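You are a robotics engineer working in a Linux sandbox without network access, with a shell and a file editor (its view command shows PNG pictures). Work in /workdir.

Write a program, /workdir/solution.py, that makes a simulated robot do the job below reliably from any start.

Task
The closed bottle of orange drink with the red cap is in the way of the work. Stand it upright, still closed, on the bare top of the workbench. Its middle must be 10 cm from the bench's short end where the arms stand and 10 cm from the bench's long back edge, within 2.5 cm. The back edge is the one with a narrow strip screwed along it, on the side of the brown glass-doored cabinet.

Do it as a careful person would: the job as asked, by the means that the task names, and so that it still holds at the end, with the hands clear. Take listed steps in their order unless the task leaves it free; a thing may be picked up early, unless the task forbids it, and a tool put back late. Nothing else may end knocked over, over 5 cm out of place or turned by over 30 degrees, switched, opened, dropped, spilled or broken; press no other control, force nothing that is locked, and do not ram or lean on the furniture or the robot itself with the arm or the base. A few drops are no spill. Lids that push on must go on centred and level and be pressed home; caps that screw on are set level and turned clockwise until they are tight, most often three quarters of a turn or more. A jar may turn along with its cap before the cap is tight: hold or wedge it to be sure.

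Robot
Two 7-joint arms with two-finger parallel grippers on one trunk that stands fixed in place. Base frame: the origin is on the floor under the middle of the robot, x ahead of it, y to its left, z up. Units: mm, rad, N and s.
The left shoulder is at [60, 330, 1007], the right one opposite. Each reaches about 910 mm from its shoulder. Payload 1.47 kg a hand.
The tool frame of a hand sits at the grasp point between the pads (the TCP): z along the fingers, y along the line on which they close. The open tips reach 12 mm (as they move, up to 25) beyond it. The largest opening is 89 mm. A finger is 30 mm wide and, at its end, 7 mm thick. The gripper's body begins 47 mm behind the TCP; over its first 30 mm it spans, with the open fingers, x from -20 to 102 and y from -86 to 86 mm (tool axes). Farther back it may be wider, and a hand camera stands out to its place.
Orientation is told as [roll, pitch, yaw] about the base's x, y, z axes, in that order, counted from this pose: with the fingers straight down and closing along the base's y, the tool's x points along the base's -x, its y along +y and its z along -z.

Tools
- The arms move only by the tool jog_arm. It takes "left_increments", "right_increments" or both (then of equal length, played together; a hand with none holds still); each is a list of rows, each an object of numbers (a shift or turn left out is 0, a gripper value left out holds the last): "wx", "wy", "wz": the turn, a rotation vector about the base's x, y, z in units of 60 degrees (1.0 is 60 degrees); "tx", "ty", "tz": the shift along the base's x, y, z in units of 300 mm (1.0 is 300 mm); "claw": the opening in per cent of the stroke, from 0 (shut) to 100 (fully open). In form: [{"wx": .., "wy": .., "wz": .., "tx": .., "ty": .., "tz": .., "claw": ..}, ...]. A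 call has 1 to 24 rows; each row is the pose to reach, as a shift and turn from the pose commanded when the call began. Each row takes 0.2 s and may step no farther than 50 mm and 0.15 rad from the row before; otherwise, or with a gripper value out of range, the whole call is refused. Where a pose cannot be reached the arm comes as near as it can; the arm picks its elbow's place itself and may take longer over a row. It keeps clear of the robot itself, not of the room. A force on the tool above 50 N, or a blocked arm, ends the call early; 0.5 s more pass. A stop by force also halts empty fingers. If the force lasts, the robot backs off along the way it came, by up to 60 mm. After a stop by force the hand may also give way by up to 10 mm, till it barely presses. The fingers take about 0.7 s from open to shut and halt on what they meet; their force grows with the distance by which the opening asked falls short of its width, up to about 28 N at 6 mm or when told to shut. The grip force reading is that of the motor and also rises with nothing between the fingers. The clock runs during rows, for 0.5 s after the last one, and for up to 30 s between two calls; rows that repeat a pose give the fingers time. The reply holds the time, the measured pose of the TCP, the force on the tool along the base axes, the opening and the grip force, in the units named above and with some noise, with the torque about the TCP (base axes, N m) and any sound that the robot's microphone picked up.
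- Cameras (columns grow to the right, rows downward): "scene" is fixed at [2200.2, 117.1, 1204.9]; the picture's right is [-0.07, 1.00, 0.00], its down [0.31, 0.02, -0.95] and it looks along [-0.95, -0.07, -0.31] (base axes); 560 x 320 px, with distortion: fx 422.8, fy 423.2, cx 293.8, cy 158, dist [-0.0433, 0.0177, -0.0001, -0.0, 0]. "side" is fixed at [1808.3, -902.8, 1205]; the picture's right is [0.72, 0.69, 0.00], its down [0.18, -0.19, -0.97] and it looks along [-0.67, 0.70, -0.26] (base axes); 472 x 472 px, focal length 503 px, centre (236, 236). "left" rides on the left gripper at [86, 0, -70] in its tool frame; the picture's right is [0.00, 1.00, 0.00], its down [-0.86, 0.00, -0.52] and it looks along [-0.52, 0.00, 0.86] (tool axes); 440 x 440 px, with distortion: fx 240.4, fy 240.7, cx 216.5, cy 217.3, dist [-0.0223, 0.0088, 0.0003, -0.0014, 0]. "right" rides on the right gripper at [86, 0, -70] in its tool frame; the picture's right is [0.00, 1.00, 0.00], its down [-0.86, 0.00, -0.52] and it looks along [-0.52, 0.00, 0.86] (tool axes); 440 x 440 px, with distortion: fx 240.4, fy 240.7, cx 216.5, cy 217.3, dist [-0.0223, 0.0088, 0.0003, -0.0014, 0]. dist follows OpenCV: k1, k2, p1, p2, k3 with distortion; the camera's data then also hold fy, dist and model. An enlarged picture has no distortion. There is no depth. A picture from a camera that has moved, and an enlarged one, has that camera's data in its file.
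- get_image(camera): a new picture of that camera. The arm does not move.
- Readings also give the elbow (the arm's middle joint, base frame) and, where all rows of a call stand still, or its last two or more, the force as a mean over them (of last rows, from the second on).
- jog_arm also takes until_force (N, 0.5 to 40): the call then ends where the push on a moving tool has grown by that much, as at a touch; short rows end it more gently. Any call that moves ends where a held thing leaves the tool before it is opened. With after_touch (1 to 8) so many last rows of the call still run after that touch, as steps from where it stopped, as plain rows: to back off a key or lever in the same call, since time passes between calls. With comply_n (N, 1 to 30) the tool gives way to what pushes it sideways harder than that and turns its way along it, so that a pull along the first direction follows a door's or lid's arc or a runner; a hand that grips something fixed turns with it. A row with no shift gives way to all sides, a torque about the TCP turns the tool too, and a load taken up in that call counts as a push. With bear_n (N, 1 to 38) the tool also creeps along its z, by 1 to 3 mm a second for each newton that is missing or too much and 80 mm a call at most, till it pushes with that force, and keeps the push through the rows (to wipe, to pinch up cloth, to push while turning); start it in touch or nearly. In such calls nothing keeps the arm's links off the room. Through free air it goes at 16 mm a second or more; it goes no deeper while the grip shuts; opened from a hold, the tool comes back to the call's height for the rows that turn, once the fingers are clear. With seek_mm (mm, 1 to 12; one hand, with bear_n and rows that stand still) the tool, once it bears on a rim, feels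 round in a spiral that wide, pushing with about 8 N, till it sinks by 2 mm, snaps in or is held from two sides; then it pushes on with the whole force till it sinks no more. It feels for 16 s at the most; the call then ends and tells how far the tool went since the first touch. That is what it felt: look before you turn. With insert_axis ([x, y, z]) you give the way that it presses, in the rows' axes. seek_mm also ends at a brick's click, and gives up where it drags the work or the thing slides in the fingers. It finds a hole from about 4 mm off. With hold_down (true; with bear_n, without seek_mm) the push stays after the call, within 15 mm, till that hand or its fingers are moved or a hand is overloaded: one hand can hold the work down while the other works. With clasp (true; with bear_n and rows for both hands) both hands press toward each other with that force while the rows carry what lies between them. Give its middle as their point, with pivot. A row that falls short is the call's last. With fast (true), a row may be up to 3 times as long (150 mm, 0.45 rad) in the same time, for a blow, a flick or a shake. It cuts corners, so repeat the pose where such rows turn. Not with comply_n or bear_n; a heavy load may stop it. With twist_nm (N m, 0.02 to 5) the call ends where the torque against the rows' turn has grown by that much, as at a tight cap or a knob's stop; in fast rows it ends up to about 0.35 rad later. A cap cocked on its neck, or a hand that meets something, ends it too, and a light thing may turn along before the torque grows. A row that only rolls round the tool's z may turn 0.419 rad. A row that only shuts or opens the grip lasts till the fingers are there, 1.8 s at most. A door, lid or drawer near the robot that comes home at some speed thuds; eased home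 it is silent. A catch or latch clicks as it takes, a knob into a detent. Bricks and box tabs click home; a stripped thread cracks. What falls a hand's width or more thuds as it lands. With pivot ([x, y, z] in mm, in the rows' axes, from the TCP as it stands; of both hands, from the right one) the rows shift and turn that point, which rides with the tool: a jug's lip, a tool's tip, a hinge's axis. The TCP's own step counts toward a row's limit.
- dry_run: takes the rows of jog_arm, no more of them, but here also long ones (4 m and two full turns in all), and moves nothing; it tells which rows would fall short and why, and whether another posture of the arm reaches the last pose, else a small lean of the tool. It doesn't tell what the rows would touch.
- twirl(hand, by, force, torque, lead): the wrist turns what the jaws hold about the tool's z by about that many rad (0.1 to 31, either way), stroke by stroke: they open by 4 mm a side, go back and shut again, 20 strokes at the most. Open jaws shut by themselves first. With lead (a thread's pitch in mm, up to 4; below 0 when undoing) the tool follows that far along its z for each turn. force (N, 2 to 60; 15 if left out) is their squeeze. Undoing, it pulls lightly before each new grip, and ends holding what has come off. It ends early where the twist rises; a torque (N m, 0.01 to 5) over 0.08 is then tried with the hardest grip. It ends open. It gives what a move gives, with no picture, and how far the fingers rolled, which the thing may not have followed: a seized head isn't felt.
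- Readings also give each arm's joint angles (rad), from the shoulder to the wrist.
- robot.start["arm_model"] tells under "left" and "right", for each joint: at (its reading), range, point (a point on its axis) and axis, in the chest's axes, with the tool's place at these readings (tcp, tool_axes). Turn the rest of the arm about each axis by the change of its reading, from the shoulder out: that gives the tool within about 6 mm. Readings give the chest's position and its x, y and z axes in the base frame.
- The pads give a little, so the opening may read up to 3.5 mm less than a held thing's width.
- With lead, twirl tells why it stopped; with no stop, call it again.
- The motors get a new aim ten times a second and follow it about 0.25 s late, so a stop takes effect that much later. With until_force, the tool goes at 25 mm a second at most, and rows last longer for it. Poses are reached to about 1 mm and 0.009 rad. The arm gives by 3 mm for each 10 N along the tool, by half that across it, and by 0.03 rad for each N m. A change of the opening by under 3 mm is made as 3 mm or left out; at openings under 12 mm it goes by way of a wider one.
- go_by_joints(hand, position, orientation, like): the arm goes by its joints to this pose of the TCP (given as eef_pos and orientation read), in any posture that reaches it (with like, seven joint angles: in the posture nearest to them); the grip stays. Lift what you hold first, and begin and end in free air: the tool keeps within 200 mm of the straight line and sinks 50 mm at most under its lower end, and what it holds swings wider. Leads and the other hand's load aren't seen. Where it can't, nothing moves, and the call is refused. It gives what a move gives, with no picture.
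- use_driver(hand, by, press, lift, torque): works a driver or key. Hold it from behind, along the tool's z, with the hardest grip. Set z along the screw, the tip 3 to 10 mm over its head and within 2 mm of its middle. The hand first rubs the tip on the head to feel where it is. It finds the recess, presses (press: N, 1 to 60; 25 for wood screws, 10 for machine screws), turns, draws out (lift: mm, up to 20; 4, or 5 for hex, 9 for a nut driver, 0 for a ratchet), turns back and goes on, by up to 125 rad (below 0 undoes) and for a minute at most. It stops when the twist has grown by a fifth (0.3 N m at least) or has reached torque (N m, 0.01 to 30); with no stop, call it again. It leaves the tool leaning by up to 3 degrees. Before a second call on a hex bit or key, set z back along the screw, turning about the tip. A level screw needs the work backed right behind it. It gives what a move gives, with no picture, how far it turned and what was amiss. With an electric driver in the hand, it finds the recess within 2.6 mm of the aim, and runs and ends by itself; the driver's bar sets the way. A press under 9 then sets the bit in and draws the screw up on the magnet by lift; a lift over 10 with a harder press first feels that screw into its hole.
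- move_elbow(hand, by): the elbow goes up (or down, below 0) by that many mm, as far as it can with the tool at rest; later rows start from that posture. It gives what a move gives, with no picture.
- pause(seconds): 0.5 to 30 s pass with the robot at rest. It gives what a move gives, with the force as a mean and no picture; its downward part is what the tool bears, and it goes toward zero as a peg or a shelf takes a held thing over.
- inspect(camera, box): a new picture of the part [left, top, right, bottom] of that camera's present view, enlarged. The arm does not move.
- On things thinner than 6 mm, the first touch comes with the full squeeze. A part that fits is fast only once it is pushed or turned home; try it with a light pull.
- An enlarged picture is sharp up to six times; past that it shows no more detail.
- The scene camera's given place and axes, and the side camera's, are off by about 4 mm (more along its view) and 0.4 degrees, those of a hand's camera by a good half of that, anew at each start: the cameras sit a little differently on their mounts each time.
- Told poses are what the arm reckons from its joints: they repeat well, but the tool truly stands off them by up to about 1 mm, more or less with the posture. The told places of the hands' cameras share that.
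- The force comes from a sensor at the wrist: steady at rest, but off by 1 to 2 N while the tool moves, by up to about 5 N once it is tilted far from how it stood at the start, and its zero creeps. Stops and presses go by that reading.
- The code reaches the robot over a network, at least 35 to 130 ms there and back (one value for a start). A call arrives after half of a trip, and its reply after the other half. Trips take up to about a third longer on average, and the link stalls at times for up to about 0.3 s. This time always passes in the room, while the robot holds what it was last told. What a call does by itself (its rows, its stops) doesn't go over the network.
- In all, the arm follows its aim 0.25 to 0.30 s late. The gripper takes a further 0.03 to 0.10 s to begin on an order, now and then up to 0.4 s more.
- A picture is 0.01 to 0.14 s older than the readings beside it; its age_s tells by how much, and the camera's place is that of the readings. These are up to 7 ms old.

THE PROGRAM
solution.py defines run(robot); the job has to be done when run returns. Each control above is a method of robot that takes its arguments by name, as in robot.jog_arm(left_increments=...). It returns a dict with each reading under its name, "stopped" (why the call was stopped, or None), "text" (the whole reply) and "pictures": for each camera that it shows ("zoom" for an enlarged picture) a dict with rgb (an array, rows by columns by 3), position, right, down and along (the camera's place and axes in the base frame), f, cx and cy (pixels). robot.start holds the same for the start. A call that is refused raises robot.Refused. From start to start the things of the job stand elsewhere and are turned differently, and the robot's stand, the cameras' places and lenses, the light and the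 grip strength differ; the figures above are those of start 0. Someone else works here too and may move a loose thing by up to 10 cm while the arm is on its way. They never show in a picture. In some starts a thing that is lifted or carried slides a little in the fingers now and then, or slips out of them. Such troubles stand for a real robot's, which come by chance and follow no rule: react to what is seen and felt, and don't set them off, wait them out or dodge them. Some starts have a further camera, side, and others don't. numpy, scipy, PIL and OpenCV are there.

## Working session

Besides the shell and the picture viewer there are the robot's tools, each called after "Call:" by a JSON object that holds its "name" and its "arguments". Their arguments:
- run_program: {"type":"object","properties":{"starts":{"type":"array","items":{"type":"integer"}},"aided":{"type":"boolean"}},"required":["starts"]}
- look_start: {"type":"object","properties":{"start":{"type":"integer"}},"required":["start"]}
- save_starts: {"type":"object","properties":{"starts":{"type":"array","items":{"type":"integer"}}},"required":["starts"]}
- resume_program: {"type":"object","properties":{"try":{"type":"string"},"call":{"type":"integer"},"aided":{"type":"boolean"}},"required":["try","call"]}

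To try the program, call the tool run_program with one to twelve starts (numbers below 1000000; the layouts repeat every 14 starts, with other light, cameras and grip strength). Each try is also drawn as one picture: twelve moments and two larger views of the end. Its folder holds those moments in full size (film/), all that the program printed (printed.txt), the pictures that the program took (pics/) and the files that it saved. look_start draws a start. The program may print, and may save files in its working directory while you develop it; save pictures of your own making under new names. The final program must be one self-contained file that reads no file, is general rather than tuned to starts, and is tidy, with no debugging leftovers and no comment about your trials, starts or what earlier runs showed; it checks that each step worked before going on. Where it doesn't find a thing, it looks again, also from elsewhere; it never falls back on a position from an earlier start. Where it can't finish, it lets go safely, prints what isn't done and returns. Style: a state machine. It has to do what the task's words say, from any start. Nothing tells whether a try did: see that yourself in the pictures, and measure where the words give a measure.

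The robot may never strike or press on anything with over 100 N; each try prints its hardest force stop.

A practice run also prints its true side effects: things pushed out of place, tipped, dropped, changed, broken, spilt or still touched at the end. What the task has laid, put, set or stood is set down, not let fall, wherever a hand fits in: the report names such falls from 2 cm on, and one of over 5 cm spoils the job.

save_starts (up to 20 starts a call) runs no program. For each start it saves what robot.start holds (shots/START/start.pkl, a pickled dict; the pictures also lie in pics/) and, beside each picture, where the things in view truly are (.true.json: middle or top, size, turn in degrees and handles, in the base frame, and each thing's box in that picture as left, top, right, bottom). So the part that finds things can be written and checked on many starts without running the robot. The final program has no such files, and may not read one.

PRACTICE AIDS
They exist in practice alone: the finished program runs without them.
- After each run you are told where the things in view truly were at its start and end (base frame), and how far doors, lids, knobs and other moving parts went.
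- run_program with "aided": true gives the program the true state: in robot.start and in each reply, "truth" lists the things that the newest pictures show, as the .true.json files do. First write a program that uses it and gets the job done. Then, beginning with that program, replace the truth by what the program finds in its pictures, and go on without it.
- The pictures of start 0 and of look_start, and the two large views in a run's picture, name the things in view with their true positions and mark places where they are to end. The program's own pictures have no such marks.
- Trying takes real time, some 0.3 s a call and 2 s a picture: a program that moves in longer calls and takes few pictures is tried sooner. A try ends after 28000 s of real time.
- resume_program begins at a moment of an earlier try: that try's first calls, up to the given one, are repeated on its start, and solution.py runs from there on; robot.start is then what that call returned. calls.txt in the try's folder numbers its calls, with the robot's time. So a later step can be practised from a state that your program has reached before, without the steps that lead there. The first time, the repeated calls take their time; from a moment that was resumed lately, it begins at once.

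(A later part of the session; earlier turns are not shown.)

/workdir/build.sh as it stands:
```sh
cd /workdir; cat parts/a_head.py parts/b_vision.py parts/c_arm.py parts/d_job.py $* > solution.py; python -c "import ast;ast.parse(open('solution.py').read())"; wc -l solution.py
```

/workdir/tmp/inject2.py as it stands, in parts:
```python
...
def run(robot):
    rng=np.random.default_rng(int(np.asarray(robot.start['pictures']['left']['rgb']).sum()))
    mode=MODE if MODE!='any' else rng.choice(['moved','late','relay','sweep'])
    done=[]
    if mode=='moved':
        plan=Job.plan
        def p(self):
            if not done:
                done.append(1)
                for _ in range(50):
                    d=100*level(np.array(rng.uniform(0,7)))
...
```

Call:
{"name": "run_program", "arguments": {"starts": [2022,8,23,13,434,438,443,445,446,454,468,471], "aided": true}}

```text
start 2022: the program ran to its end; ended at 69 s after 59 calls; force stops 0; side effects: none; picture: runs/040_start2022/film.png
truly, at the start (base frame, mm): drink bottle middle [696.0, 469.0, 832.0], turned 33.0 degrees; near bench end top [590.0, 700.0, 720.0], turned 0.0 degrees; bottle cap middle [696.0, 469.0, 922.0], turned 33.0 degrees; wooden hand plane middle [371.0, 793.0, 755.0], turned 12.0 degrees
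truly, at the end (base frame, mm): drink bottle middle [297.0, 351.0, 814.0], turned 52.0 degrees; near bench end top [590.0, 700.0, 720.0], turned 0.0 degrees; bottle cap middle [297.0, 351.0, 904.0], turned 52.0 degrees
done: the bottle stands 101 mm from the back edge and 101 mm from the near end

start 8: the program ran to its end; ended at 70 s after 60 calls; force stops 0; side effects: none; picture: runs/040_start8/film.png
truly, at the start (base frame, mm): drink bottle middle [676.0, -257.0, 832.0], turned 78.0 degrees; near bench end top [841.0, 78.0, 720.0], turned -45.0 degrees; bottle cap middle [676.0, -257.0, 922.0], turned 78.0 degrees
truly, at the end (base frame, mm): drink bottle middle [390.0, 38.0, 814.0], turned 149.0 degrees; near bench end top [841.0, 78.0, 720.0], turned -45.0 degrees; bottle cap middle [390.0, 38.0, 904.0], turned 149.0 degrees
done: the bottle stands 98 mm from the back edge and 99 mm from the near end

start 23: the program ran to its end; ended at 64 s after 56 calls; force stops 0; side effects: none; picture: runs/040_start23/film.png
truly, at the start (base frame, mm): drink bottle middle [822.0, 70.0, 832.0], turned -93.0 degrees; near bench end top [877.0, 113.0, 720.0], turned -45.0 degrees; bottle cap middle [822.0, 70.0, 922.0], turned -93.0 degrees; wooden hand plane middle [788.0, 334.0, 755.0], turned -33.0 degrees
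truly, at the end (base frame, mm): drink bottle middle [425.0, 77.0, 814.0], turned -140.0 degrees; near bench end top [877.0, 113.0, 720.0], turned -45.0 degrees; bottle cap middle [425.0, 77.0, 904.0], turned -140.0 degrees
done: the bottle stands 101 mm from the back edge and 99 mm from the near end

start 13: the program ran to its end; ended at 58 s after 53 calls; force stops 0; side effects: none; picture: runs/040_start13/film.png
truly, at the start (base frame, mm): drink bottle middle [702.0, 48.0, 832.0], turned -141.0 degrees; near bench end top [877.0, 113.0, 720.0], turned -45.0 degrees; bottle cap middle [702.0, 48.0, 922.0], turned -141.0 degrees; wooden hand plane middle [788.0, 334.0, 755.0], turned -33.0 degrees
truly, at the end (base frame, mm): drink bottle middle [419.0, 71.0, 814.0], turned -139.0 degrees; near bench end top [877.0, 113.0, 720.0], turned -45.0 degrees; bottle cap middle [419.0, 71.0, 904.0], turned -139.0 degrees
done: the bottle stands 101 mm from the back edge and 100 mm from the near end

start 434: the program ran to its end; ended at 68 s after 62 calls; force stops 0; side effects: none; picture: runs/040_start434/film.png
truly, at the start (base frame, mm): drink bottle middle [875.0, -82.0, 832.0], turned -66.0 degrees; near bench end top [841.0, 78.0, 720.0], turned -45.0 degrees; wooden hand plane middle [752.0, 299.0, 755.0], turned -33.0 degrees; bottle cap middle [875.0, -82.0, 922.0], turned -66.0 degrees
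truly, at the end (base frame, mm): drink bottle middle [389.0, 40.0, 814.0], turned 31.0 degrees; near bench end top [841.0, 78.0, 720.0], turned -45.0 degrees; bottle cap middle [389.0, 40.0, 904.0], turned 31.0 degrees
the bottle has slid in the fingers
done: the bottle stands 100 mm from the back edge and 102 mm from the near end

start 438: the program ran to its end; ended at 63 s after 53 calls; force stops 0; side effects: none; picture: runs/040_start438/film.png
truly, at the start (base frame, mm): drink bottle middle [742.0, 11.0, 832.0], turned -46.0 degrees; near bench end top [912.0, 149.0, 720.0], turned -45.0 degrees; bottle cap middle [742.0, 11.0, 922.0], turned -46.0 degrees
truly, at the end (base frame, mm): drink bottle middle [461.0, 110.0, 814.0], turned -19.0 degrees; near bench end top [912.0, 149.0, 720.0], turned -45.0 degrees; bottle cap middle [461.0, 110.0, 904.0], turned -19.0 degrees
done: the bottle stands 99 mm from the back edge and 100 mm from the near end

start 443: the program ran to its end; ended at 59 s after 55 calls; force stops 0; side effects: none; picture: runs/040_start443/film.png
truly, at the start (base frame, mm): drink bottle middle [822.0, 70.0, 832.0], turned -93.0 degrees; near bench end top [877.0, 113.0, 720.0], turned -45.0 degrees
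truly, at the end (base frame, mm): drink bottle middle [426.0, 72.0, 814.0], turned -79.0 degrees; near bench end top [877.0, 113.0, 720.0], turned -45.0 degrees; bottle cap middle [426.0, 72.0, 904.0], turned -79.0 degrees
done: the bottle stands 99 mm from the back edge and 97 mm from the near end

start 445: the program ran to its end; ended at 64 s after 57 calls; force stops 0; side effects: none; picture: runs/040_start445/film.png
truly, at the start (base frame, mm): drink bottle middle [699.0, -154.0, 832.0], turned 128.0 degrees; near bench end top [891.0, -28.0, 720.0], turned -135.0 degrees
truly, at the end (base frame, mm): drink bottle middle [847.0, 416.0, 814.0], turned -173.0 degrees; near bench end top [891.0, -28.0, 720.0], turned -135.0 degrees; bottle cap middle [847.0, 416.0, 904.0], turned -173.0 degrees
done: the bottle stands 98 mm from the back edge and 98 mm from the near end

start 446: the program ran to its end; ended at 65 s after 57 calls; force stops 0; side effects: none; picture: runs/040_start446/film.png
truly, at the start (base frame, mm): drink bottle middle [753.0, -90.0, 832.0], turned 22.0 degrees; near bench end top [947.0, 114.0, 720.0], turned -45.0 degrees; bottle cap middle [753.0, -90.0, 922.0], turned 22.0 degrees
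truly, at the end (base frame, mm): drink bottle middle [499.0, 75.0, 814.0], turned 73.0 degrees; near bench end top [947.0, 114.0, 720.0], turned -45.0 degrees; bottle cap middle [499.0, 75.0, 904.0], turned 73.0 degrees
the bottle has slid in the fingers
done: the bottle stands 100 mm from the back edge and 100 mm from the near end

start 454: the program ran to its end; ended at 96 s after 92 calls; force stops 0; side effects: none; picture: runs/040_start454/film.png
truly, at the start (base frame, mm): drink bottle middle [696.0, 469.0, 832.0], turned 33.0 degrees; near bench end top [590.0, 700.0, 720.0], turned 0.0 degrees; bottle cap middle [696.0, 469.0, 922.0], turned 33.0 degrees; wooden hand plane middle [371.0, 793.0, 755.0], turned 12.0 degrees
truly, at the end (base frame, mm): drink bottle middle [299.0, 348.0, 814.0], turned 46.0 degrees; near bench end top [590.0, 700.0, 720.0], turned 0.0 degrees; bottle cap middle [299.0, 348.0, 904.0], turned 46.0 degrees
the bottle has slid in the fingers
the bottle has slid in the fingers
the bottle has slid in the fingers
the hold has become poor: the bottle is set down here
the bottle has slid in the fingers
done: the bottle stands 102 mm from the back edge and 100 mm from the near end

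start 468: the program ran to its end; ended at 67 s after 59 calls; force stops 0; side effects: none; picture: runs/040_start468/film.png
truly, at the start (base frame, mm): drink bottle middle [696.0, 469.0, 832.0], turned 33.0 degrees; near bench end top [590.0, 700.0, 720.0], turned 0.0 degrees; bottle cap middle [696.0, 469.0, 922.0], turned 33.0 degrees
truly, at the end (base frame, mm): drink bottle middle [299.0, 351.0, 814.0], turned 56.0 degrees; near bench end top [590.0, 700.0, 720.0], turned 0.0 degrees; bottle cap middle [299.0, 351.0, 904.0], turned 56.0 degrees
done: the bottle stands 101 mm from the back edge and 101 mm from the near end

start 471: the program ran to its end; ended at 61 s after 55 calls; force stops 0; side effects: none; picture: runs/040_start471/film.png
truly, at the start (base frame, mm): drink bottle middle [822.0, 70.0, 832.0], turned -93.0 degrees; near bench end top [877.0, 113.0, 720.0], turned -45.0 degrees; bottle cap middle [822.0, 70.0, 922.0], turned -93.0 degrees; large laminated panel middle [955.0, -86.0, 729.0], turned 15.0 degrees
truly, at the end (base frame, mm): drink bottle middle [429.0, 76.0, 814.0], turned -139.0 degrees; near bench end top [877.0, 113.0, 720.0], turned -45.0 degrees; bottle cap middle [429.0, 76.0, 904.0], turned -139.0 degrees
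done: the bottle stands 102 mm from the back edge and 100 mm from the near end
```

```bash
cd /workdir && mk(){ (cat tmp/trace.py; printf "\nMODE='$1'\n"; cat tmp/$2) > tmp/x.py; sh build.sh tmp/x.py; }; sed -i "s/rng.choice(\['moved','late','relay','sweep'\])/rng.choice(['moved','relay','relay'])/" tmp/inject2.py; mk any inject2.py
```

```text
1159 solution.py
```

Call:
{"name": "run_program", "arguments": {"starts": [6,20,34,48,9,457,447,461,452,448,459,463], "aided": true}}

```text
start 6: the program ran to its end; ended at 93 s after 91 calls; force stops 0; side effects: none; picture: runs/041_start6/film.png
truly, at the start (base frame, mm): drink bottle middle [696.0, 469.0, 832.0], turned 33.0 degrees; near bench end top [590.0, 700.0, 720.0], turned 0.0 degrees; bottle cap middle [696.0, 469.0, 922.0], turned 33.0 degrees; wooden hand plane middle [371.0, 793.0, 755.0], turned 12.0 degrees
truly, at the end (base frame, mm): drink bottle middle [297.0, 350.0, 814.0], turned 77.0 degrees; near bench end top [590.0, 700.0, 720.0], turned 0.0 degrees; bottle cap middle [297.0, 350.0, 904.0], turned 77.0 degrees
injected relay
the bottle has slid in the fingers
done: the bottle stands 104 mm from the back edge and 98 mm from the near end

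start 20: the program ran to its end; ended at 73 s after 63 calls; force stops 0; side effects: none; picture: runs/041_start20/film.png
truly, at the start (base frame, mm): drink bottle middle [696.0, 469.0, 832.0], turned 33.0 degrees; near bench end top [590.0, 700.0, 720.0], turned 0.0 degrees; bottle cap middle [696.0, 469.0, 922.0], turned 33.0 degrees; wooden hand plane middle [371.0, 793.0, 755.0], turned 12.0 degrees
truly, at the end (base frame, mm): drink bottle middle [299.0, 350.0, 814.0], turned 55.0 degrees; near bench end top [590.0, 700.0, 720.0], turned 0.0 degrees; bottle cap middle [299.0, 350.0, 904.0], turned 55.0 degrees
injected moved [ 83.6 -54.8  -0. ]
the bottle is not where it was
done: the bottle stands 98 mm from the back edge and 100 mm from the near end

start 34: the program ran to its end; ended at 71 s after 62 calls; force stops 0; side effects: none; picture: runs/041_start34/film.png
truly, at the start (base frame, mm): drink bottle middle [696.0, 469.0, 832.0], turned 33.0 degrees; near bench end top [590.0, 700.0, 720.0], turned 0.0 degrees; bottle cap middle [696.0, 469.0, 922.0], turned 33.0 degrees; wooden hand plane middle [371.0, 793.0, 755.0], turned 12.0 degrees
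truly, at the end (base frame, mm): drink bottle middle [298.0, 353.0, 814.0], turned 74.0 degrees; near bench end top [590.0, 700.0, 720.0], turned 0.0 degrees; bottle cap middle [298.0, 353.0, 904.0], turned 74.0 degrees
injected moved [84.9 52.8 -0. ]
the bottle is not where it was
done: the bottle stands 101 mm from the back edge and 100 mm from the near end

start 48: the program ran to its end; ended at 100 s after 89 calls; force stops 0; side effects: none; picture: runs/041_start48/film.png
truly, at the start (base frame, mm): drink bottle middle [696.0, 469.0, 832.0], turned 33.0 degrees; near bench end top [590.0, 700.0, 720.0], turned 0.0 degrees; bottle cap middle [696.0, 469.0, 922.0], turned 33.0 degrees
truly, at the end (base frame, mm): drink bottle middle [299.0, 349.0, 814.0], turned 76.0 degrees; near bench end top [590.0, 700.0, 720.0], turned 0.0 degrees; bottle cap middle [299.0, 349.0, 904.0], turned 76.0 degrees
injected relay
done: the bottle stands 99 mm from the back edge and 101 mm from the near end

start 9: the program ran to its end; ended at 92 s after 87 calls; force stops 0; side effects: none; picture: runs/041_start9/film.png
truly, at the start (base frame, mm): drink bottle middle [822.0, 70.0, 832.0], turned -93.0 degrees; near bench end top [877.0, 113.0, 720.0], turned -45.0 degrees; wooden hand plane middle [788.0, 334.0, 755.0], turned -33.0 degrees; bottle cap middle [822.0, 70.0, 922.0], turned -93.0 degrees
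truly, at the end (base frame, mm): drink bottle middle [422.0, 74.0, 814.0], turned -81.0 degrees; near bench end top [877.0, 113.0, 720.0], turned -45.0 degrees; bottle cap middle [422.0, 74.0, 904.0], turned -81.0 degrees
injected relay
the bottle has slid in the fingers
done: the bottle stands 103 mm from the back edge and 101 mm from the near end

start 457: the program ran to its end; ended at 64 s after 58 calls; force stops 0; side effects: none; picture: runs/041_start457/film.png
truly, at the start (base frame, mm): drink bottle middle [822.0, 70.0, 832.0], turned -93.0 degrees; near bench end top [877.0, 113.0, 720.0], turned -45.0 degrees
truly, at the end (base frame, mm): drink bottle middle [426.0, 78.0, 814.0], turned -78.0 degrees; near bench end top [877.0, 113.0, 720.0], turned -45.0 degrees; bottle cap middle [426.0, 78.0, 904.0], turned -78.0 degrees
injected moved [ -5.4 -99.9  -0. ]
the bottle is not where it was
done: the bottle stands 98 mm from the back edge and 101 mm from the near end

start 447: the program ran to its end; ended at 61 s after 56 calls; force stops 0; side effects: none; picture: runs/041_start447/film.png
truly, at the start (base frame, mm): drink bottle middle [702.0, 48.0, 832.0], turned -141.0 degrees; near bench end top [877.0, 113.0, 720.0], turned -45.0 degrees; bottle cap middle [702.0, 48.0, 922.0], turned -141.0 degrees
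truly, at the end (base frame, mm): drink bottle middle [424.0, 81.0, 814.0], turned -179.0 degrees; near bench end top [877.0, 113.0, 720.0], turned -45.0 degrees; bottle cap middle [424.0, 81.0, 904.0], turned -179.0 degrees
injected moved [-100.     1.4   -0. ]
the bottle is not where it was
done: the bottle stands 102 mm from the back edge and 100 mm from the near end

start 461: the program ran to its end; ended at 115 s after 116 calls; force stops 0; side effects: none; picture: runs/041_start461/film.png
truly, at the start (base frame, mm): drink bottle middle [702.0, 48.0, 832.0], turned -141.0 degrees; near bench end top [877.0, 113.0, 720.0], turned -45.0 degrees; bottle cap middle [702.0, 48.0, 922.0], turned -141.0 degrees
truly, at the end (base frame, mm): drink bottle middle [425.0, 72.0, 814.0], turned -140.0 degrees; near bench end top [877.0, 113.0, 720.0], turned -45.0 degrees; bottle cap middle [425.0, 72.0, 904.0], turned -140.0 degrees
injected relay
the bottle has slid in the fingers
the bottle has slid in the fingers
the hold has become poor: the bottle is set down here
done: the bottle stands 100 mm from the back edge and 101 mm from the near end

start 452: the program ran to its end; ended at 84 s after 85 calls; force stops 0; side effects: none; picture: runs/041_start452/film.png
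truly, at the start (base frame, mm): drink bottle middle [742.0, 11.0, 832.0], turned -46.0 degrees; near bench end top [912.0, 149.0, 720.0], turned -45.0 degrees; bottle cap middle [742.0, 11.0, 922.0], turned -46.0 degrees
truly, at the end (base frame, mm): drink bottle middle [458.0, 108.0, 814.0], turned -27.0 degrees; near bench end top [912.0, 149.0, 720.0], turned -45.0 degrees; bottle cap middle [458.0, 108.0, 904.0], turned -27.0 degrees
injected relay
done: the bottle stands 101 mm from the back edge and 100 mm from the near end

start 448: the program ran to its end; ended at 76 s after 64 calls; force stops 0; side effects: none; picture: runs/041_start448/film.png
truly, at the start (base frame, mm): drink bottle middle [875.0, -82.0, 832.0], turned -66.0 degrees; near bench end top [841.0, 78.0, 720.0], turned -45.0 degrees; bottle cap middle [875.0, -82.0, 922.0], turned -66.0 degrees
truly, at the end (base frame, mm): drink bottle middle [395.0, 34.0, 814.0], turned 37.0 degrees; near bench end top [841.0, 78.0, 720.0], turned -45.0 degrees; bottle cap middle [395.0, 34.0, 904.0], turned 37.0 degrees
injected moved [54.  84.1 -0. ]
the bottle is not where it was
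done: the bottle stands 98 mm from the back edge and 98 mm from the near end

start 459: the program ran to its end; ended at 123 s after 117 calls; force stops 0; side effects: none; picture: runs/041_start459/film.png
truly, at the start (base frame, mm): drink bottle middle [699.0, -154.0, 832.0], turned 128.0 degrees; near bench end top [891.0, -28.0, 720.0], turned -135.0 degrees
truly, at the end (base frame, mm): drink bottle middle [859.0, 432.0, 814.0], turned -173.0 degrees; bottle cap middle [859.0, 432.0, 904.0], turned -173.0 degrees
injected relay
the bottle has slid in the fingers
the hold has become poor: the bottle is set down here
the bottle has slid in the fingers
the bottle has slid in the fingers
done: the bottle stands 91 mm from the back edge and 100 mm from the near end

start 463: the program ran to its end; ended at 70 s after 61 calls; force stops 0; side effects: none; picture: runs/041_start463/film.png
truly, at the start (base frame, mm): drink bottle middle [678.0, -307.0, 832.0], turned 161.0 degrees; near bench end top [877.0, 113.0, 720.0], turned -45.0 degrees; bottle cap middle [678.0, -307.0, 922.0], turned 161.0 degrees
truly, at the end (base frame, mm): drink bottle middle [427.0, 76.0, 814.0], turned -153.0 degrees; near bench end top [877.0, 113.0, 720.0], turned -45.0 degrees; bottle cap middle [427.0, 76.0, 904.0], turned -153.0 degrees
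injected moved [-95.2 -30.7  -0. ]
the bottle is not where it was
done: the bottle stands 99 mm from the back edge and 98 mm from the near end
```

```bash
cd /workdir && mk(){ (cat tmp/trace.py; printf "\nMODE='$1'\n"; cat tmp/$2) > tmp/x.py; sh build.sh tmp/x.py; }; mk drop inject.py
```

```text
1127 solution.py
```

Call:
{"name": "run_program", "arguments": {"starts": [62,440,429,475,466,462,473,464,467,470,472,474], "aided": true}}

```text
start 62: the program ran to its end; ended at 98 s after 91 calls; force stops 0; side effects: none; picture: runs/042_start62/film.png
truly, at the start (base frame, mm): drink bottle middle [696.0, 469.0, 832.0], turned 33.0 degrees; near bench end top [590.0, 700.0, 720.0], turned 0.0 degrees; bottle cap middle [696.0, 469.0, 922.0], turned 33.0 degrees; wooden hand plane middle [371.0, 793.0, 755.0], turned 12.0 degrees
truly, at the end (base frame, mm): drink bottle middle [300.0, 351.0, 814.0], turned 28.0 degrees; near bench end top [590.0, 700.0, 720.0], turned 0.0 degrees; bottle cap middle [300.0, 351.0, 904.0], turned 28.0 degrees
the bottle has slid in the fingers
injected drop at leg 3
the bottle has slid in the fingers
the bottle has slid in the fingers
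the hold has become poor: the bottle is set down here
done: the bottle stands 101 mm from the back edge and 100 mm from the near end

start 440: the program ran to its end; ended at 67 s after 64 calls; force stops 0; side effects: none; picture: runs/042_start440/film.png
truly, at the start (base frame, mm): drink bottle middle [696.0, 469.0, 832.0], turned 33.0 degrees; near bench end top [590.0, 700.0, 720.0], turned 0.0 degrees; bottle cap middle [696.0, 469.0, 922.0], turned 33.0 degrees; wooden hand plane middle [371.0, 793.0, 755.0], turned 12.0 degrees
truly, at the end (base frame, mm): drink bottle middle [299.0, 354.0, 814.0], turned 50.0 degrees; near bench end top [590.0, 700.0, 720.0], turned 0.0 degrees; bottle cap middle [299.0, 354.0, 904.0], turned 50.0 degrees
injected drop at leg 4
the bottle has slid in the fingers
the bottle has slid in the fingers
done: the bottle stands 102 mm from the back edge and 107 mm from the near end

start 429: the program ran to its end; ended at 233 s after 267 calls; force stops 0; side effects: drink tipped; drink was dropped, not set down; picture: runs/042_start429/film.png
truly, at the start (base frame, mm): drink bottle middle [822.0, 70.0, 832.0], turned -93.0 degrees; near bench end top [877.0, 113.0, 720.0], turned -45.0 degrees; bottle cap middle [822.0, 70.0, 922.0], turned -93.0 degrees
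truly, at the end (base frame, mm): drink bottle middle [215.0, -441.0, 28.0], turned 88.0 degrees; near bench end top [877.0, 113.0, 720.0], turned -45.0 degrees; wooden hand plane middle [788.0, 334.0, 755.0], turned -33.0 degrees
the bottle has slid in the fingers
injected drop at leg 4
the bottle has slid in the fingers
the bottle has slid in the fingers
the bottle has slid in the fingers
the bottle has slid in the fingers
trouble: the bottle is not in view
NOTE go_by_joints 76.3 heard: thud, thud
trouble: the bottle was not found
trouble: the bottle was not found
trouble: the bottle was not found
trouble: the bottle was not found
trouble: the bottle was not found
trouble: the bottle was not found
trouble: the bottle was not found
not done: the bottle has not been stood in its place (the bottle was not found)

start 475: the program ran to its end; ended at 92 s after 90 calls; force stops 0; side effects: none; picture: runs/042_start475/film.png
truly, at the start (base frame, mm): drink bottle middle [702.0, 48.0, 832.0], turned -141.0 degrees; near bench end top [877.0, 113.0, 720.0], turned -45.0 degrees; bottle cap middle [702.0, 48.0, 922.0], turned -141.0 degrees; wooden hand plane middle [788.0, 334.0, 755.0], turned -33.0 degrees
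truly, at the end (base frame, mm): drink bottle middle [426.0, 73.0, 814.0], turned -111.0 degrees; near bench end top [877.0, 113.0, 720.0], turned -45.0 degrees; bottle cap middle [426.0, 73.0, 904.0], turned -111.0 degrees
injected drop at leg 4
the bottle has slid in the fingers
done: the bottle stands 102 mm from the back edge and 101 mm from the near end

start 466: the program ran to its end; ended at 97 s after 96 calls; force stops 0; side effects: none; picture: runs/042_start466/film.png
truly, at the start (base frame, mm): drink bottle middle [742.0, 11.0, 832.0], turned -46.0 degrees; near bench end top [912.0, 149.0, 720.0], turned -45.0 degrees; bottle cap middle [742.0, 11.0, 922.0], turned -46.0 degrees
truly, at the end (base frame, mm): drink bottle middle [463.0, 110.0, 814.0], turned -58.0 degrees; near bench end top [912.0, 149.0, 720.0], turned -45.0 degrees; bottle cap middle [463.0, 110.0, 904.0], turned -58.0 degrees
NOTE jog_arm 46.2 heard: thud
injected drop at leg 4
trouble: the bottle has left its place in the fingers
done: the bottle stands 101 mm from the back edge and 103 mm from the near end

start 462: the program ran to its end; ended at 94 s after 92 calls; force stops 0; side effects: none; picture: runs/042_start462/film.png
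truly, at the start (base frame, mm): drink bottle middle [875.0, -82.0, 832.0], turned -66.0 degrees; near bench end top [841.0, 78.0, 720.0], turned -45.0 degrees
truly, at the end (base frame, mm): drink bottle middle [384.0, 40.0, 814.0], turned 33.0 degrees; near bench end top [841.0, 78.0, 720.0], turned -45.0 degrees; bottle cap middle [384.0, 40.0, 904.0], turned 33.0 degrees
injected drop at leg 3
the bottle has slid in the fingers
the bottle has slid in the fingers
the hold has become poor: the bottle is set down here
done: the bottle stands 98 mm from the back edge and 99 mm from the near end

start 473: the program ran to its end; ended at 96 s after 93 calls; force stops 0; side effects: none; picture: runs/042_start473/film.png
truly, at the start (base frame, mm): drink bottle middle [699.0, -154.0, 832.0], turned 128.0 degrees; near bench end top [891.0, -28.0, 720.0], turned -135.0 degrees
truly, at the end (base frame, mm): drink bottle middle [851.0, 425.0, 814.0], turned -168.0 degrees; near bench end top [891.0, -28.0, 720.0], turned -135.0 degrees; bottle cap middle [851.0, 425.0, 904.0], turned -168.0 degrees
injected drop at leg 2
the bottle has slid in the fingers
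the bottle has slid in the fingers
the hold has become poor: the bottle is set down here
done: the bottle stands 97 mm from the back edge and 99 mm from the near end

start 464: the program ran to its end; ended at 98 s after 92 calls; force stops 0; side effects: none; picture: runs/042_start464/film.png
truly, at the start (base frame, mm): drink bottle middle [787.0, -309.0, 832.0], turned 34.0 degrees; near bench end top [841.0, 78.0, 720.0], turned -45.0 degrees; bottle cap middle [787.0, -309.0, 922.0], turned 34.0 degrees; wooden hand plane middle [752.0, 299.0, 755.0], turned -33.0 degrees
truly, at the end (base frame, mm): drink bottle middle [393.0, 29.0, 814.0], turned 70.0 degrees; near bench end top [841.0, 78.0, 720.0], turned -45.0 degrees; bottle cap middle [393.0, 29.0, 904.0], turned 70.0 degrees
injected drop at leg 4
the bottle has slid in the fingers
the bottle has slid in the fingers
the hold has become poor: the bottle is set down here
done: the bottle stands 98 mm from the back edge and 103 mm from the near end

start 467: the program ran to its end; ended at 103 s after 92 calls; force stops 0; side effects: none; picture: runs/042_start467/film.png
truly, at the start (base frame, mm): drink bottle middle [690.0, -234.0, 832.0], turned -124.0 degrees; near bench end top [912.0, 78.0, 720.0], turned -45.0 degrees; bottle cap middle [690.0, -234.0, 922.0], turned -124.0 degrees
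truly, at the end (base frame, mm): drink bottle middle [468.0, 35.0, 814.0], turned -87.0 degrees; near bench end top [912.0, 78.0, 720.0], turned -45.0 degrees; bottle cap middle [468.0, 35.0, 904.0], turned -87.0 degrees
injected drop at leg 2
the bottle has slid in the fingers
the bottle has slid in the fingers
the hold has become poor: the bottle is set down here
done: the bottle stands 101 mm from the back edge and 98 mm from the near end

start 470: the program ran to its end; ended at 98 s after 94 calls; force stops 0; side effects: none; picture: runs/042_start470/film.png
truly, at the start (base frame, mm): drink bottle middle [676.0, -257.0, 832.0], turned 78.0 degrees; near bench end top [841.0, 78.0, 720.0], turned -45.0 degrees; bottle cap middle [676.0, -257.0, 922.0], turned 78.0 degrees
truly, at the end (base frame, mm): drink bottle middle [389.0, 34.0, 814.0], turned 138.0 degrees; near bench end top [841.0, 78.0, 720.0], turned -45.0 degrees; bottle cap middle [389.0, 34.0, 904.0], turned 138.0 degrees
injected drop at leg 2
the bottle has slid in the fingers
the bottle has slid in the fingers
the bottle has slid in the fingers
the hold has become poor: the bottle is set down here
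done: the bottle stands 99 mm from the back edge and 100 mm from the near end

start 472: the program ran to its end; ended at 107 s after 101 calls; force stops 0; side effects: none; picture: runs/042_start472/film.png
truly, at the start (base frame, mm): drink bottle middle [803.0, -215.0, 832.0], turned 53.0 degrees; near bench end top [877.0, 113.0, 720.0], turned -45.0 degrees; bottle cap middle [803.0, -215.0, 922.0], turned 53.0 degrees
truly, at the end (base frame, mm): drink bottle middle [426.0, 73.0, 814.0], turned 93.0 degrees; near bench end top [877.0, 113.0, 720.0], turned -45.0 degrees; bottle cap middle [426.0, 73.0, 904.0], turned 93.0 degrees
injected drop at leg 4
the bottle has slid in the fingers
the bottle has slid in the fingers
the bottle has slid in the fingers
done: the bottle stands 100 mm from the back edge and 100 mm from the near end

start 474: the program ran to its end; ended at 103 s after 99 calls; force stops 0; side effects: none; picture: runs/042_start474/film.png
truly, at the start (base frame, mm): drink bottle middle [753.0, -90.0, 832.0], turned 22.0 degrees; near bench end top [947.0, 114.0, 720.0], turned -45.0 degrees; bottle cap middle [753.0, -90.0, 922.0], turned 22.0 degrees
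truly, at the end (base frame, mm): drink bottle middle [498.0, 78.0, 814.0], turned 72.0 degrees; near bench end top [947.0, 114.0, 720.0], turned -45.0 degrees; bottle cap middle [498.0, 78.0, 904.0], turned 72.0 degrees
injected drop at leg 2
the bottle has slid in the fingers
the bottle has slid in the fingers
done: the bottle stands 102 mm from the back edge and 99 mm from the near end
```

```bash
cd /workdir && awk '/state: grasp/,/thud/' runs/042_start429/trace.txt | cut -c1-175 | head -90
```

```text
state: grasp
      truth [822.0, 70.0, 832.0] tilt 0 ahead -6.7 up -11.0 lean 0.0 axis at tcp -6.7 cap [822.0, 70.0, 922.0]
      seen  [822.   67.9 833.2] tilt 0.0
     41.6 jog_a l [826.  65. 843.] [-49.  10.] open 47.2 F [-0.5  0.2  1.2] q [ 0.3  1.  -0.2  1.3  2.2  0.9 -2.4] 
      truth [821.0, 69.0, 832.0] tilt 0 ahead -6.0 up -11.3 lean 0.5 axis at tcp -5.9 cap [821.0, 68.0, 923.0]
      seen  [821.8  66.3 833. ] tilt 0.0
state: carry
     43.5 jog_a l [827.  64. 863.] [-49.  10.] open 47.2 F [-0.1 -0.1 -2.7] q [ 0.3  1.  -0.2  1.3  2.2  0.8 -2.4] 
      truth [822.0, 68.0, 851.0] tilt 0 ahead -5.7 up -11.7 lean 0.5 axis at tcp -5.6 cap [822.0, 67.0, 942.0]
      seen  [824.1  67.  852.6] tilt 1.4
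     46.4 jog_a l [725.  67. 862.] [-60.  10.] open 47.2 F [-0.2  0.1 -2.9] q [ 0.3  0.8 -0.2  1.7  2.1  1.1 -2.5] 
      truth [721.0, 72.0, 840.0] tilt 4 ahead -6.0 up -21.7 lean -3.7 axis at tcp -7.4 cap [718.0, 77.0, 931.0]
      seen  [723.3  70.6 840.9] tilt 4.6
the bottle has slid in the fingers
     47.7 jog_a l [727.  65. 872.] [-61.  14.] open 47.2 F [ 0.2  0.2 -2.7] q [ 0.3  0.7 -0.2  1.7  2.   1.  -2.4] 
      truth [722.0, 71.0, 852.0] tilt 0 ahead -7.9 up -20.4 lean 0.9 axis at tcp -7.6 cap [723.0, 70.0, 942.0]
      seen  [724.3  69.2 852.1] tilt 1.2
     49.8 jog_a l [626.  66. 873.] [-72.  14.] open 47.2 F [-0.3  0.5 -2.7] q [ 0.3  0.6 -0.2  2.   1.9  1.2 -2.5] 
      truth [622.0, 73.0, 851.0] tilt 0 ahead -7.9 up -21.8 lean 0.6 axis at tcp -7.7 cap [622.0, 72.0, 942.0]
      seen  [623.6  70.7 851.8] tilt 1.2
     52.5 jog_a l [526.  67. 872.] [-84.  14.] open 47.6 F [-0.3  0.6  0.8] q [ 0.3  0.4 -0.2  2.2  1.7  1.3 -2.6] 
injected drop at leg 4
     53.4 jog_a l [526.  67. 872.] [-83.  14.] open 48.0 F [-0.3  0.8  0.8] q [ 0.3  0.4 -0.2  2.2  1.7  1.3 -2.6] 
      truth [523.0, 87.0, 827.0] tilt 2 ahead -20.2 up -45.0 lean -1.3 axis at tcp -21.2 cap [522.0, 89.0, 917.0]
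      seen  [525.6  69.8 828.1] tilt 12.1
the bottle has slid in the fingers
     54.9 jog_a l [527.  62. 896.] [-84.  26.] open 48.0 F [-0.2  0.7 -3.2] q [ 0.4  0.3 -0.2  2.2  1.5  1.1 -2.4] 
      truth [523.0, 90.0, 856.0] tilt 11 ahead -28.6 up -39.7 lean 10.1 axis at tcp -21.5 cap [523.0, 74.0, 945.0]
      seen  [524.9  73.5 856.8] tilt 2.1
the bottle has slid in the fingers
     56.0 jog_a l [525.  60. 891.] [-84.  27.] open 48.0 F [-0.3  0.6 -2.9] q [ 0.4  0.3 -0.2  2.2  1.5  1.1 -2.4] 
      truth [522.0, 90.0, 851.0] tilt 12 ahead -30.4 up -39.7 lean 12.0 axis at tcp -22.0 cap [522.0, 71.0, 940.0]
      seen  [523.7  72.5 851.3] tilt 1.5
     58.0 jog_a l [424.  61. 890.] [-94.  27.] open 48.0 F [ 0.1  0.8 -3. ] q [ 0.4  0.1 -0.2  2.4  1.4  1.1 -2.5] 
      truth [427.0, 91.0, 851.0] tilt 12 ahead -29.7 up -39.2 lean 11.5 axis at tcp -21.7 cap [424.0, 73.0, 940.0]
      seen  [425.2  74.  848.7] tilt 1.6
the bottle has slid in the fingers
     59.2 jog_a l [425.  63. 894.] [-95.  26.] open 48.0 F [-0.3  0.7 -3.1] q [ 0.4  0.1 -0.2  2.4  1.4  1.2 -2.5] 
      truth [428.0, 92.0, 855.0] tilt 11 ahead -29.4 up -38.9 lean 10.4 axis at tcp -22.2 cap [425.0, 76.0, 943.0]
      seen  [425.7  74.9 854.5] tilt 1.5
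state: set_down
     60.5 pause l [425.  63. 894.] [-95.  26.] open 48.0 F [-0.3  0.6 -3.1] q [ 0.4  0.1 -0.2  2.4  1.4  1.2 -2.5] 
     63.5 jog_a l [424.  62. 856.] [-95.  26.] open 48.0 F [-0.6  0.9 -3.1] q [ 0.4  0.2 -0.2  2.4  1.4  1.2 -2.6] stopped in row 12 (left hand): the force on the tool changed
     64.8 pause l [424.  62. 856.] [-96.  26.] open 48.0 F [-0.7  0.8 -3. ] q [ 0.4  0.2 -0.2  2.4  1.4  1.2 -2.6] 
     65.9 jog_a l [425.  62. 856.] [-95.  26.] open 48.0 F [-1.1  0.8 -0.5] q [ 0.4  0.2 -0.2  2.4  1.4  1.2 -2.6] 
     67.1 pause l [424.  62. 856.] [-95.  26.] open 48.0 F [-0.7  0.5  0.2] q [ 0.4  0.2 -0.2  2.4  1.4  1.1 -2.6] 
      truth [427.0, 91.0, 816.0] tilt 11 ahead -29.2 up -39.8 lean 10.3 axis at tcp -22.0 cap [424.0, 75.0, 905.0]
      seen  [425.3  74.2 816.9] tilt 1.6
the bottle has slid in the fingers
state: release
      truth [427.0, 91.0, 816.0] tilt 11 ahead -29.2 up -39.8 lean 10.3 axis at tcp -22.0 cap [424.0, 75.0, 905.0]
      seen  [425.3  74.2 816.8] tilt 1.6
     68.7 jog_a l [424.  63. 855.] [-95.  26.] open 88.8 F [-0.7  1.2  2.1] q [ 0.4  0.2 -0.2  2.4  1.4  1.1 -2.6] 
     70.4 jog_a l [431. 143. 895.] [-95.  26.] open 88.8 F [-0.6  1.  -3.1] q [ 0.2  0.1 -0.3  2.4  1.2  1.3 -2.5] 
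state: verify
      truth [432.0, 171.0, 855.0] tilt 9 ahead -27.5 up -39.8 lean 8.8 axis at tcp -21.4 cap [432.0, 157.0, 945.0]
      seen  [431.1 156.8 853.4] tilt 0.0
trouble: the bottle is not in view
state: recover
     71.5 jog_a l [432. 144. 894.] [-95.  26.] open 88.8 F [-0.5  0.8 -3. ] q [ 0.2  0.1 -0.3  2.4  1.2  1.3 -2.5] 
     73.2 jog_a l [ 417.  138. 1028.] [-95.  26.] open 88.8 F [-0.1  0.9 -3.2] q [ 0.2 -0.2 -0.3  2.4  1.1  1.4 -2.1] 
state: find_bottle
      truth [418.0, 166.0, 988.0] tilt 9 ahead -27.6 up -39.6 lean 8.9 axis at tcp -21.4 cap [417.0, 152.0, 1078.0]
NOTE go_by_joints 76.3 heard: thud, thud
```

```bash
cd /workdir && ls && cat build.sh && wc -l parts/* && cat parts/a_head*
```

```text
build.sh
parts
pics
runs
shots
solution.py
start0
tmp
cd /workdir; cat parts/a_head.py parts/b_vision.py parts/c_arm.py parts/d_job.py $* > solution.py; python -c "import ast;ast.parse(open('solution.py').read())"; wc -l solution.py
  139 parts/a_head.py
  220 parts/b_vision.py
  285 parts/c_arm.py
  419 parts/d_job.py
 1063 total
"""Stand the bottle of orange drink on the workbench, 10 cm from its near end and its back edge.

The program is a state machine (class Job). It finds the bench's corner and the bottle in its
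pictures, takes the bottle from the side, carries it low, sets it down by touch and checks it.

Lengths are in mm and angles in rad, in the robot's base frame unless said otherwise.
A hand pose is (x, y, z, heading, pitch): the fingers point along the heading and `pitch` below
level, they close along a level line, and the hand's camera is on top.
"""
from itertools import product

import cv2
import numpy as np
from scipy.linalg import null_space
from scipy.ndimage import maximum_filter
from scipy.optimize import least_squares
from scipy.spatial.transform import Rotation

DEG = np.pi / 180
UP = np.array([0.0, 0.0, 1.0])
STANDING, LYING = 0.0, 90 * DEG

# The furniture. Bench coordinates are (distance from the back edge, distance from the near end).
BENCH_HEIGHT = 720.0
BENCH_WIDTH = 780.0
STRIP_WIDTH = 52
PANEL_THICKNESS = 18.0      # a loose panel covers part of the top
TOOL_HEIGHT = 45.0          # of what lies flat on the bench or the panel
CABINET_CORNER = (-50.0, 450.0)     # with room for its knob and for errors
GOAL = (100.0, 100.0)
GOAL_TOLERANCE = 10.0       # the rest of the job's 25 mm is left for errors of measuring

# The bottle.
BOTTLE_HEIGHT = 192.0
BOTTLE_RADIUS = 29.0
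MASS_HEIGHT = 82.0          # of its middle of mass, about which it turns when it slides in the fingers
CAP_RADIUS = 17.0
CAP_HEIGHT = 19.6           # with the red ring under it
CAP_RIMS = ((16.2, 0.0), (17.1, 1.7), (16.8, CAP_HEIGHT))       # radius, depth under the top

# Handling.
GRIP_HEIGHT = 104.0         # over the bottle's foot: above its middle of mass, below its shoulder
GRIP_PITCH = 10 * DEG       # of the fingers to the bottle's foot
FETCH_PITCH = -20 * DEG     # the same for a bottle that lies too far off to be stood up there
GRIP_OPENING = (25.0, 60.0)     # what the fingers read while they have the bottle
GRIP_DEPTH = 4.0            # the TCP goes this far past the bottle's axis
APPROACH = (140.0, 95.0, 50.0, -GRIP_DEPTH)     # the hand stops and looks this far short of the axis
CLEAR = 95.0                # the hand draws back so far from the bottle's axis
MOST_SLIDE, MOST_TILT = 18.0, 10 * DEG      # in the fingers; beyond this the bottle is taken anew
FINGERTIPS = 15.0           # a bottle this far beyond the TCP is slipping out
CARRY_HEIGHT = BENCH_HEIGHT + PANEL_THICKNESS + 20      # of the bottle's foot
CARRY_LEG = 100.0
FREE_HEIGHT = BENCH_HEIGHT + PANEL_THICKNESS + BOTTLE_HEIGHT + 12   # nothing on the bench is higher
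LOOK_HEIGHT = FREE_HEIGHT + 85
HOME_HEIGHT = 1130.0
REACH = 900.0
ARM_GAP = 70.0              # the robot keeps its arms this far apart
CLOSE = 170.0               # from this near a hand's camera shows the cap's shape well
CAMERA_PLACE = np.array([86.0, 0.0, -70.0])     # in the tool frame
CAMERA_AXES = np.array([[0, 1, 0], [-0.86, 0, -0.52], [-0.52, 0, 0.86]])

MOST_TROUBLES = 8
MOST_ATTEMPTS = 8


class Trouble(Exception):
    """A step did not go as it should."""


def wrap(angle):
    return (angle + np.pi) % (2 * np.pi) - np.pi


def unit(vector):
    return vector / np.linalg.norm(vector, axis=-1, keepdims=True)


def angle_between(first, second):
    return np.arccos(np.clip(unit(first) @ unit(second), -1, 1))


def level(heading):
    """The level unit vector(s) with this heading."""
    return np.stack([np.cos(heading), np.sin(heading), np.zeros_like(heading)], axis=-1)


def heading_of(vector):
    return np.arctan2(vector[..., 1], vector[..., 0])


def tool_axes(heading, pitch):
    """The tool's x, y and z axes as columns; takes numbers or arrays."""
    ahead, pitch = level(heading), np.asarray(pitch)[..., None]
    x = np.sin(pitch) * ahead + np.cos(pitch) * UP
    z = np.cos(pitch) * ahead - np.sin(pitch) * UP
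    return np.stack([x, np.cross(z, x), z], axis=-1)


class Bench:
    """The corner between the back edge and the near end, and the near end's direction."""

    def __init__(self, corner, yaw):
        self.corner, self.yaw = np.asarray(corner, float), yaw
        self.axes = np.array([[np.cos(yaw), np.sin(yaw)], [-np.sin(yaw), np.cos(yaw)]])

    def point(self, x, y, height=0.0):
        """Bench coordinates to the base frame."""
        flat = np.stack(np.broadcast_arrays(x, y), axis=-1) @ self.axes + self.corner
        return np.concatenate([flat, np.full_like(flat[..., :1], BENCH_HEIGHT + height)], axis=-1)

    def coordinates(self, points):
        return (points[..., :2] - self.corner) @ self.axes.T

    def is_near(self, other, distance, angle):
        return np.linalg.norm(self.corner - other.corner) < distance and abs(wrap(self.yaw - other.yaw)) < angle

    def holds(self, point, margin):
        """Whether a point is over the bench, or less than `margin` beside it."""
        x, y = self.coordinates(point)
        return -margin < x < BENCH_WIDTH + margin and -margin < y


class Bottle:
    """The middle of the cap's top, and the direction from the foot to it."""

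    def __init__(self, top, axis=UP):
        self.top, self.axis = top, axis

    def point(self, height):
        """The point(s) of the axis at this distance from the foot."""
        return self.top + np.multiply.outer(np.subtract(height, BOTTLE_HEIGHT), self.axis)

    @property
    def tilt(self):
        return angle_between(self.axis, UP)

    @property
    def lies(self):
        return self.tilt > LYING / 2
```

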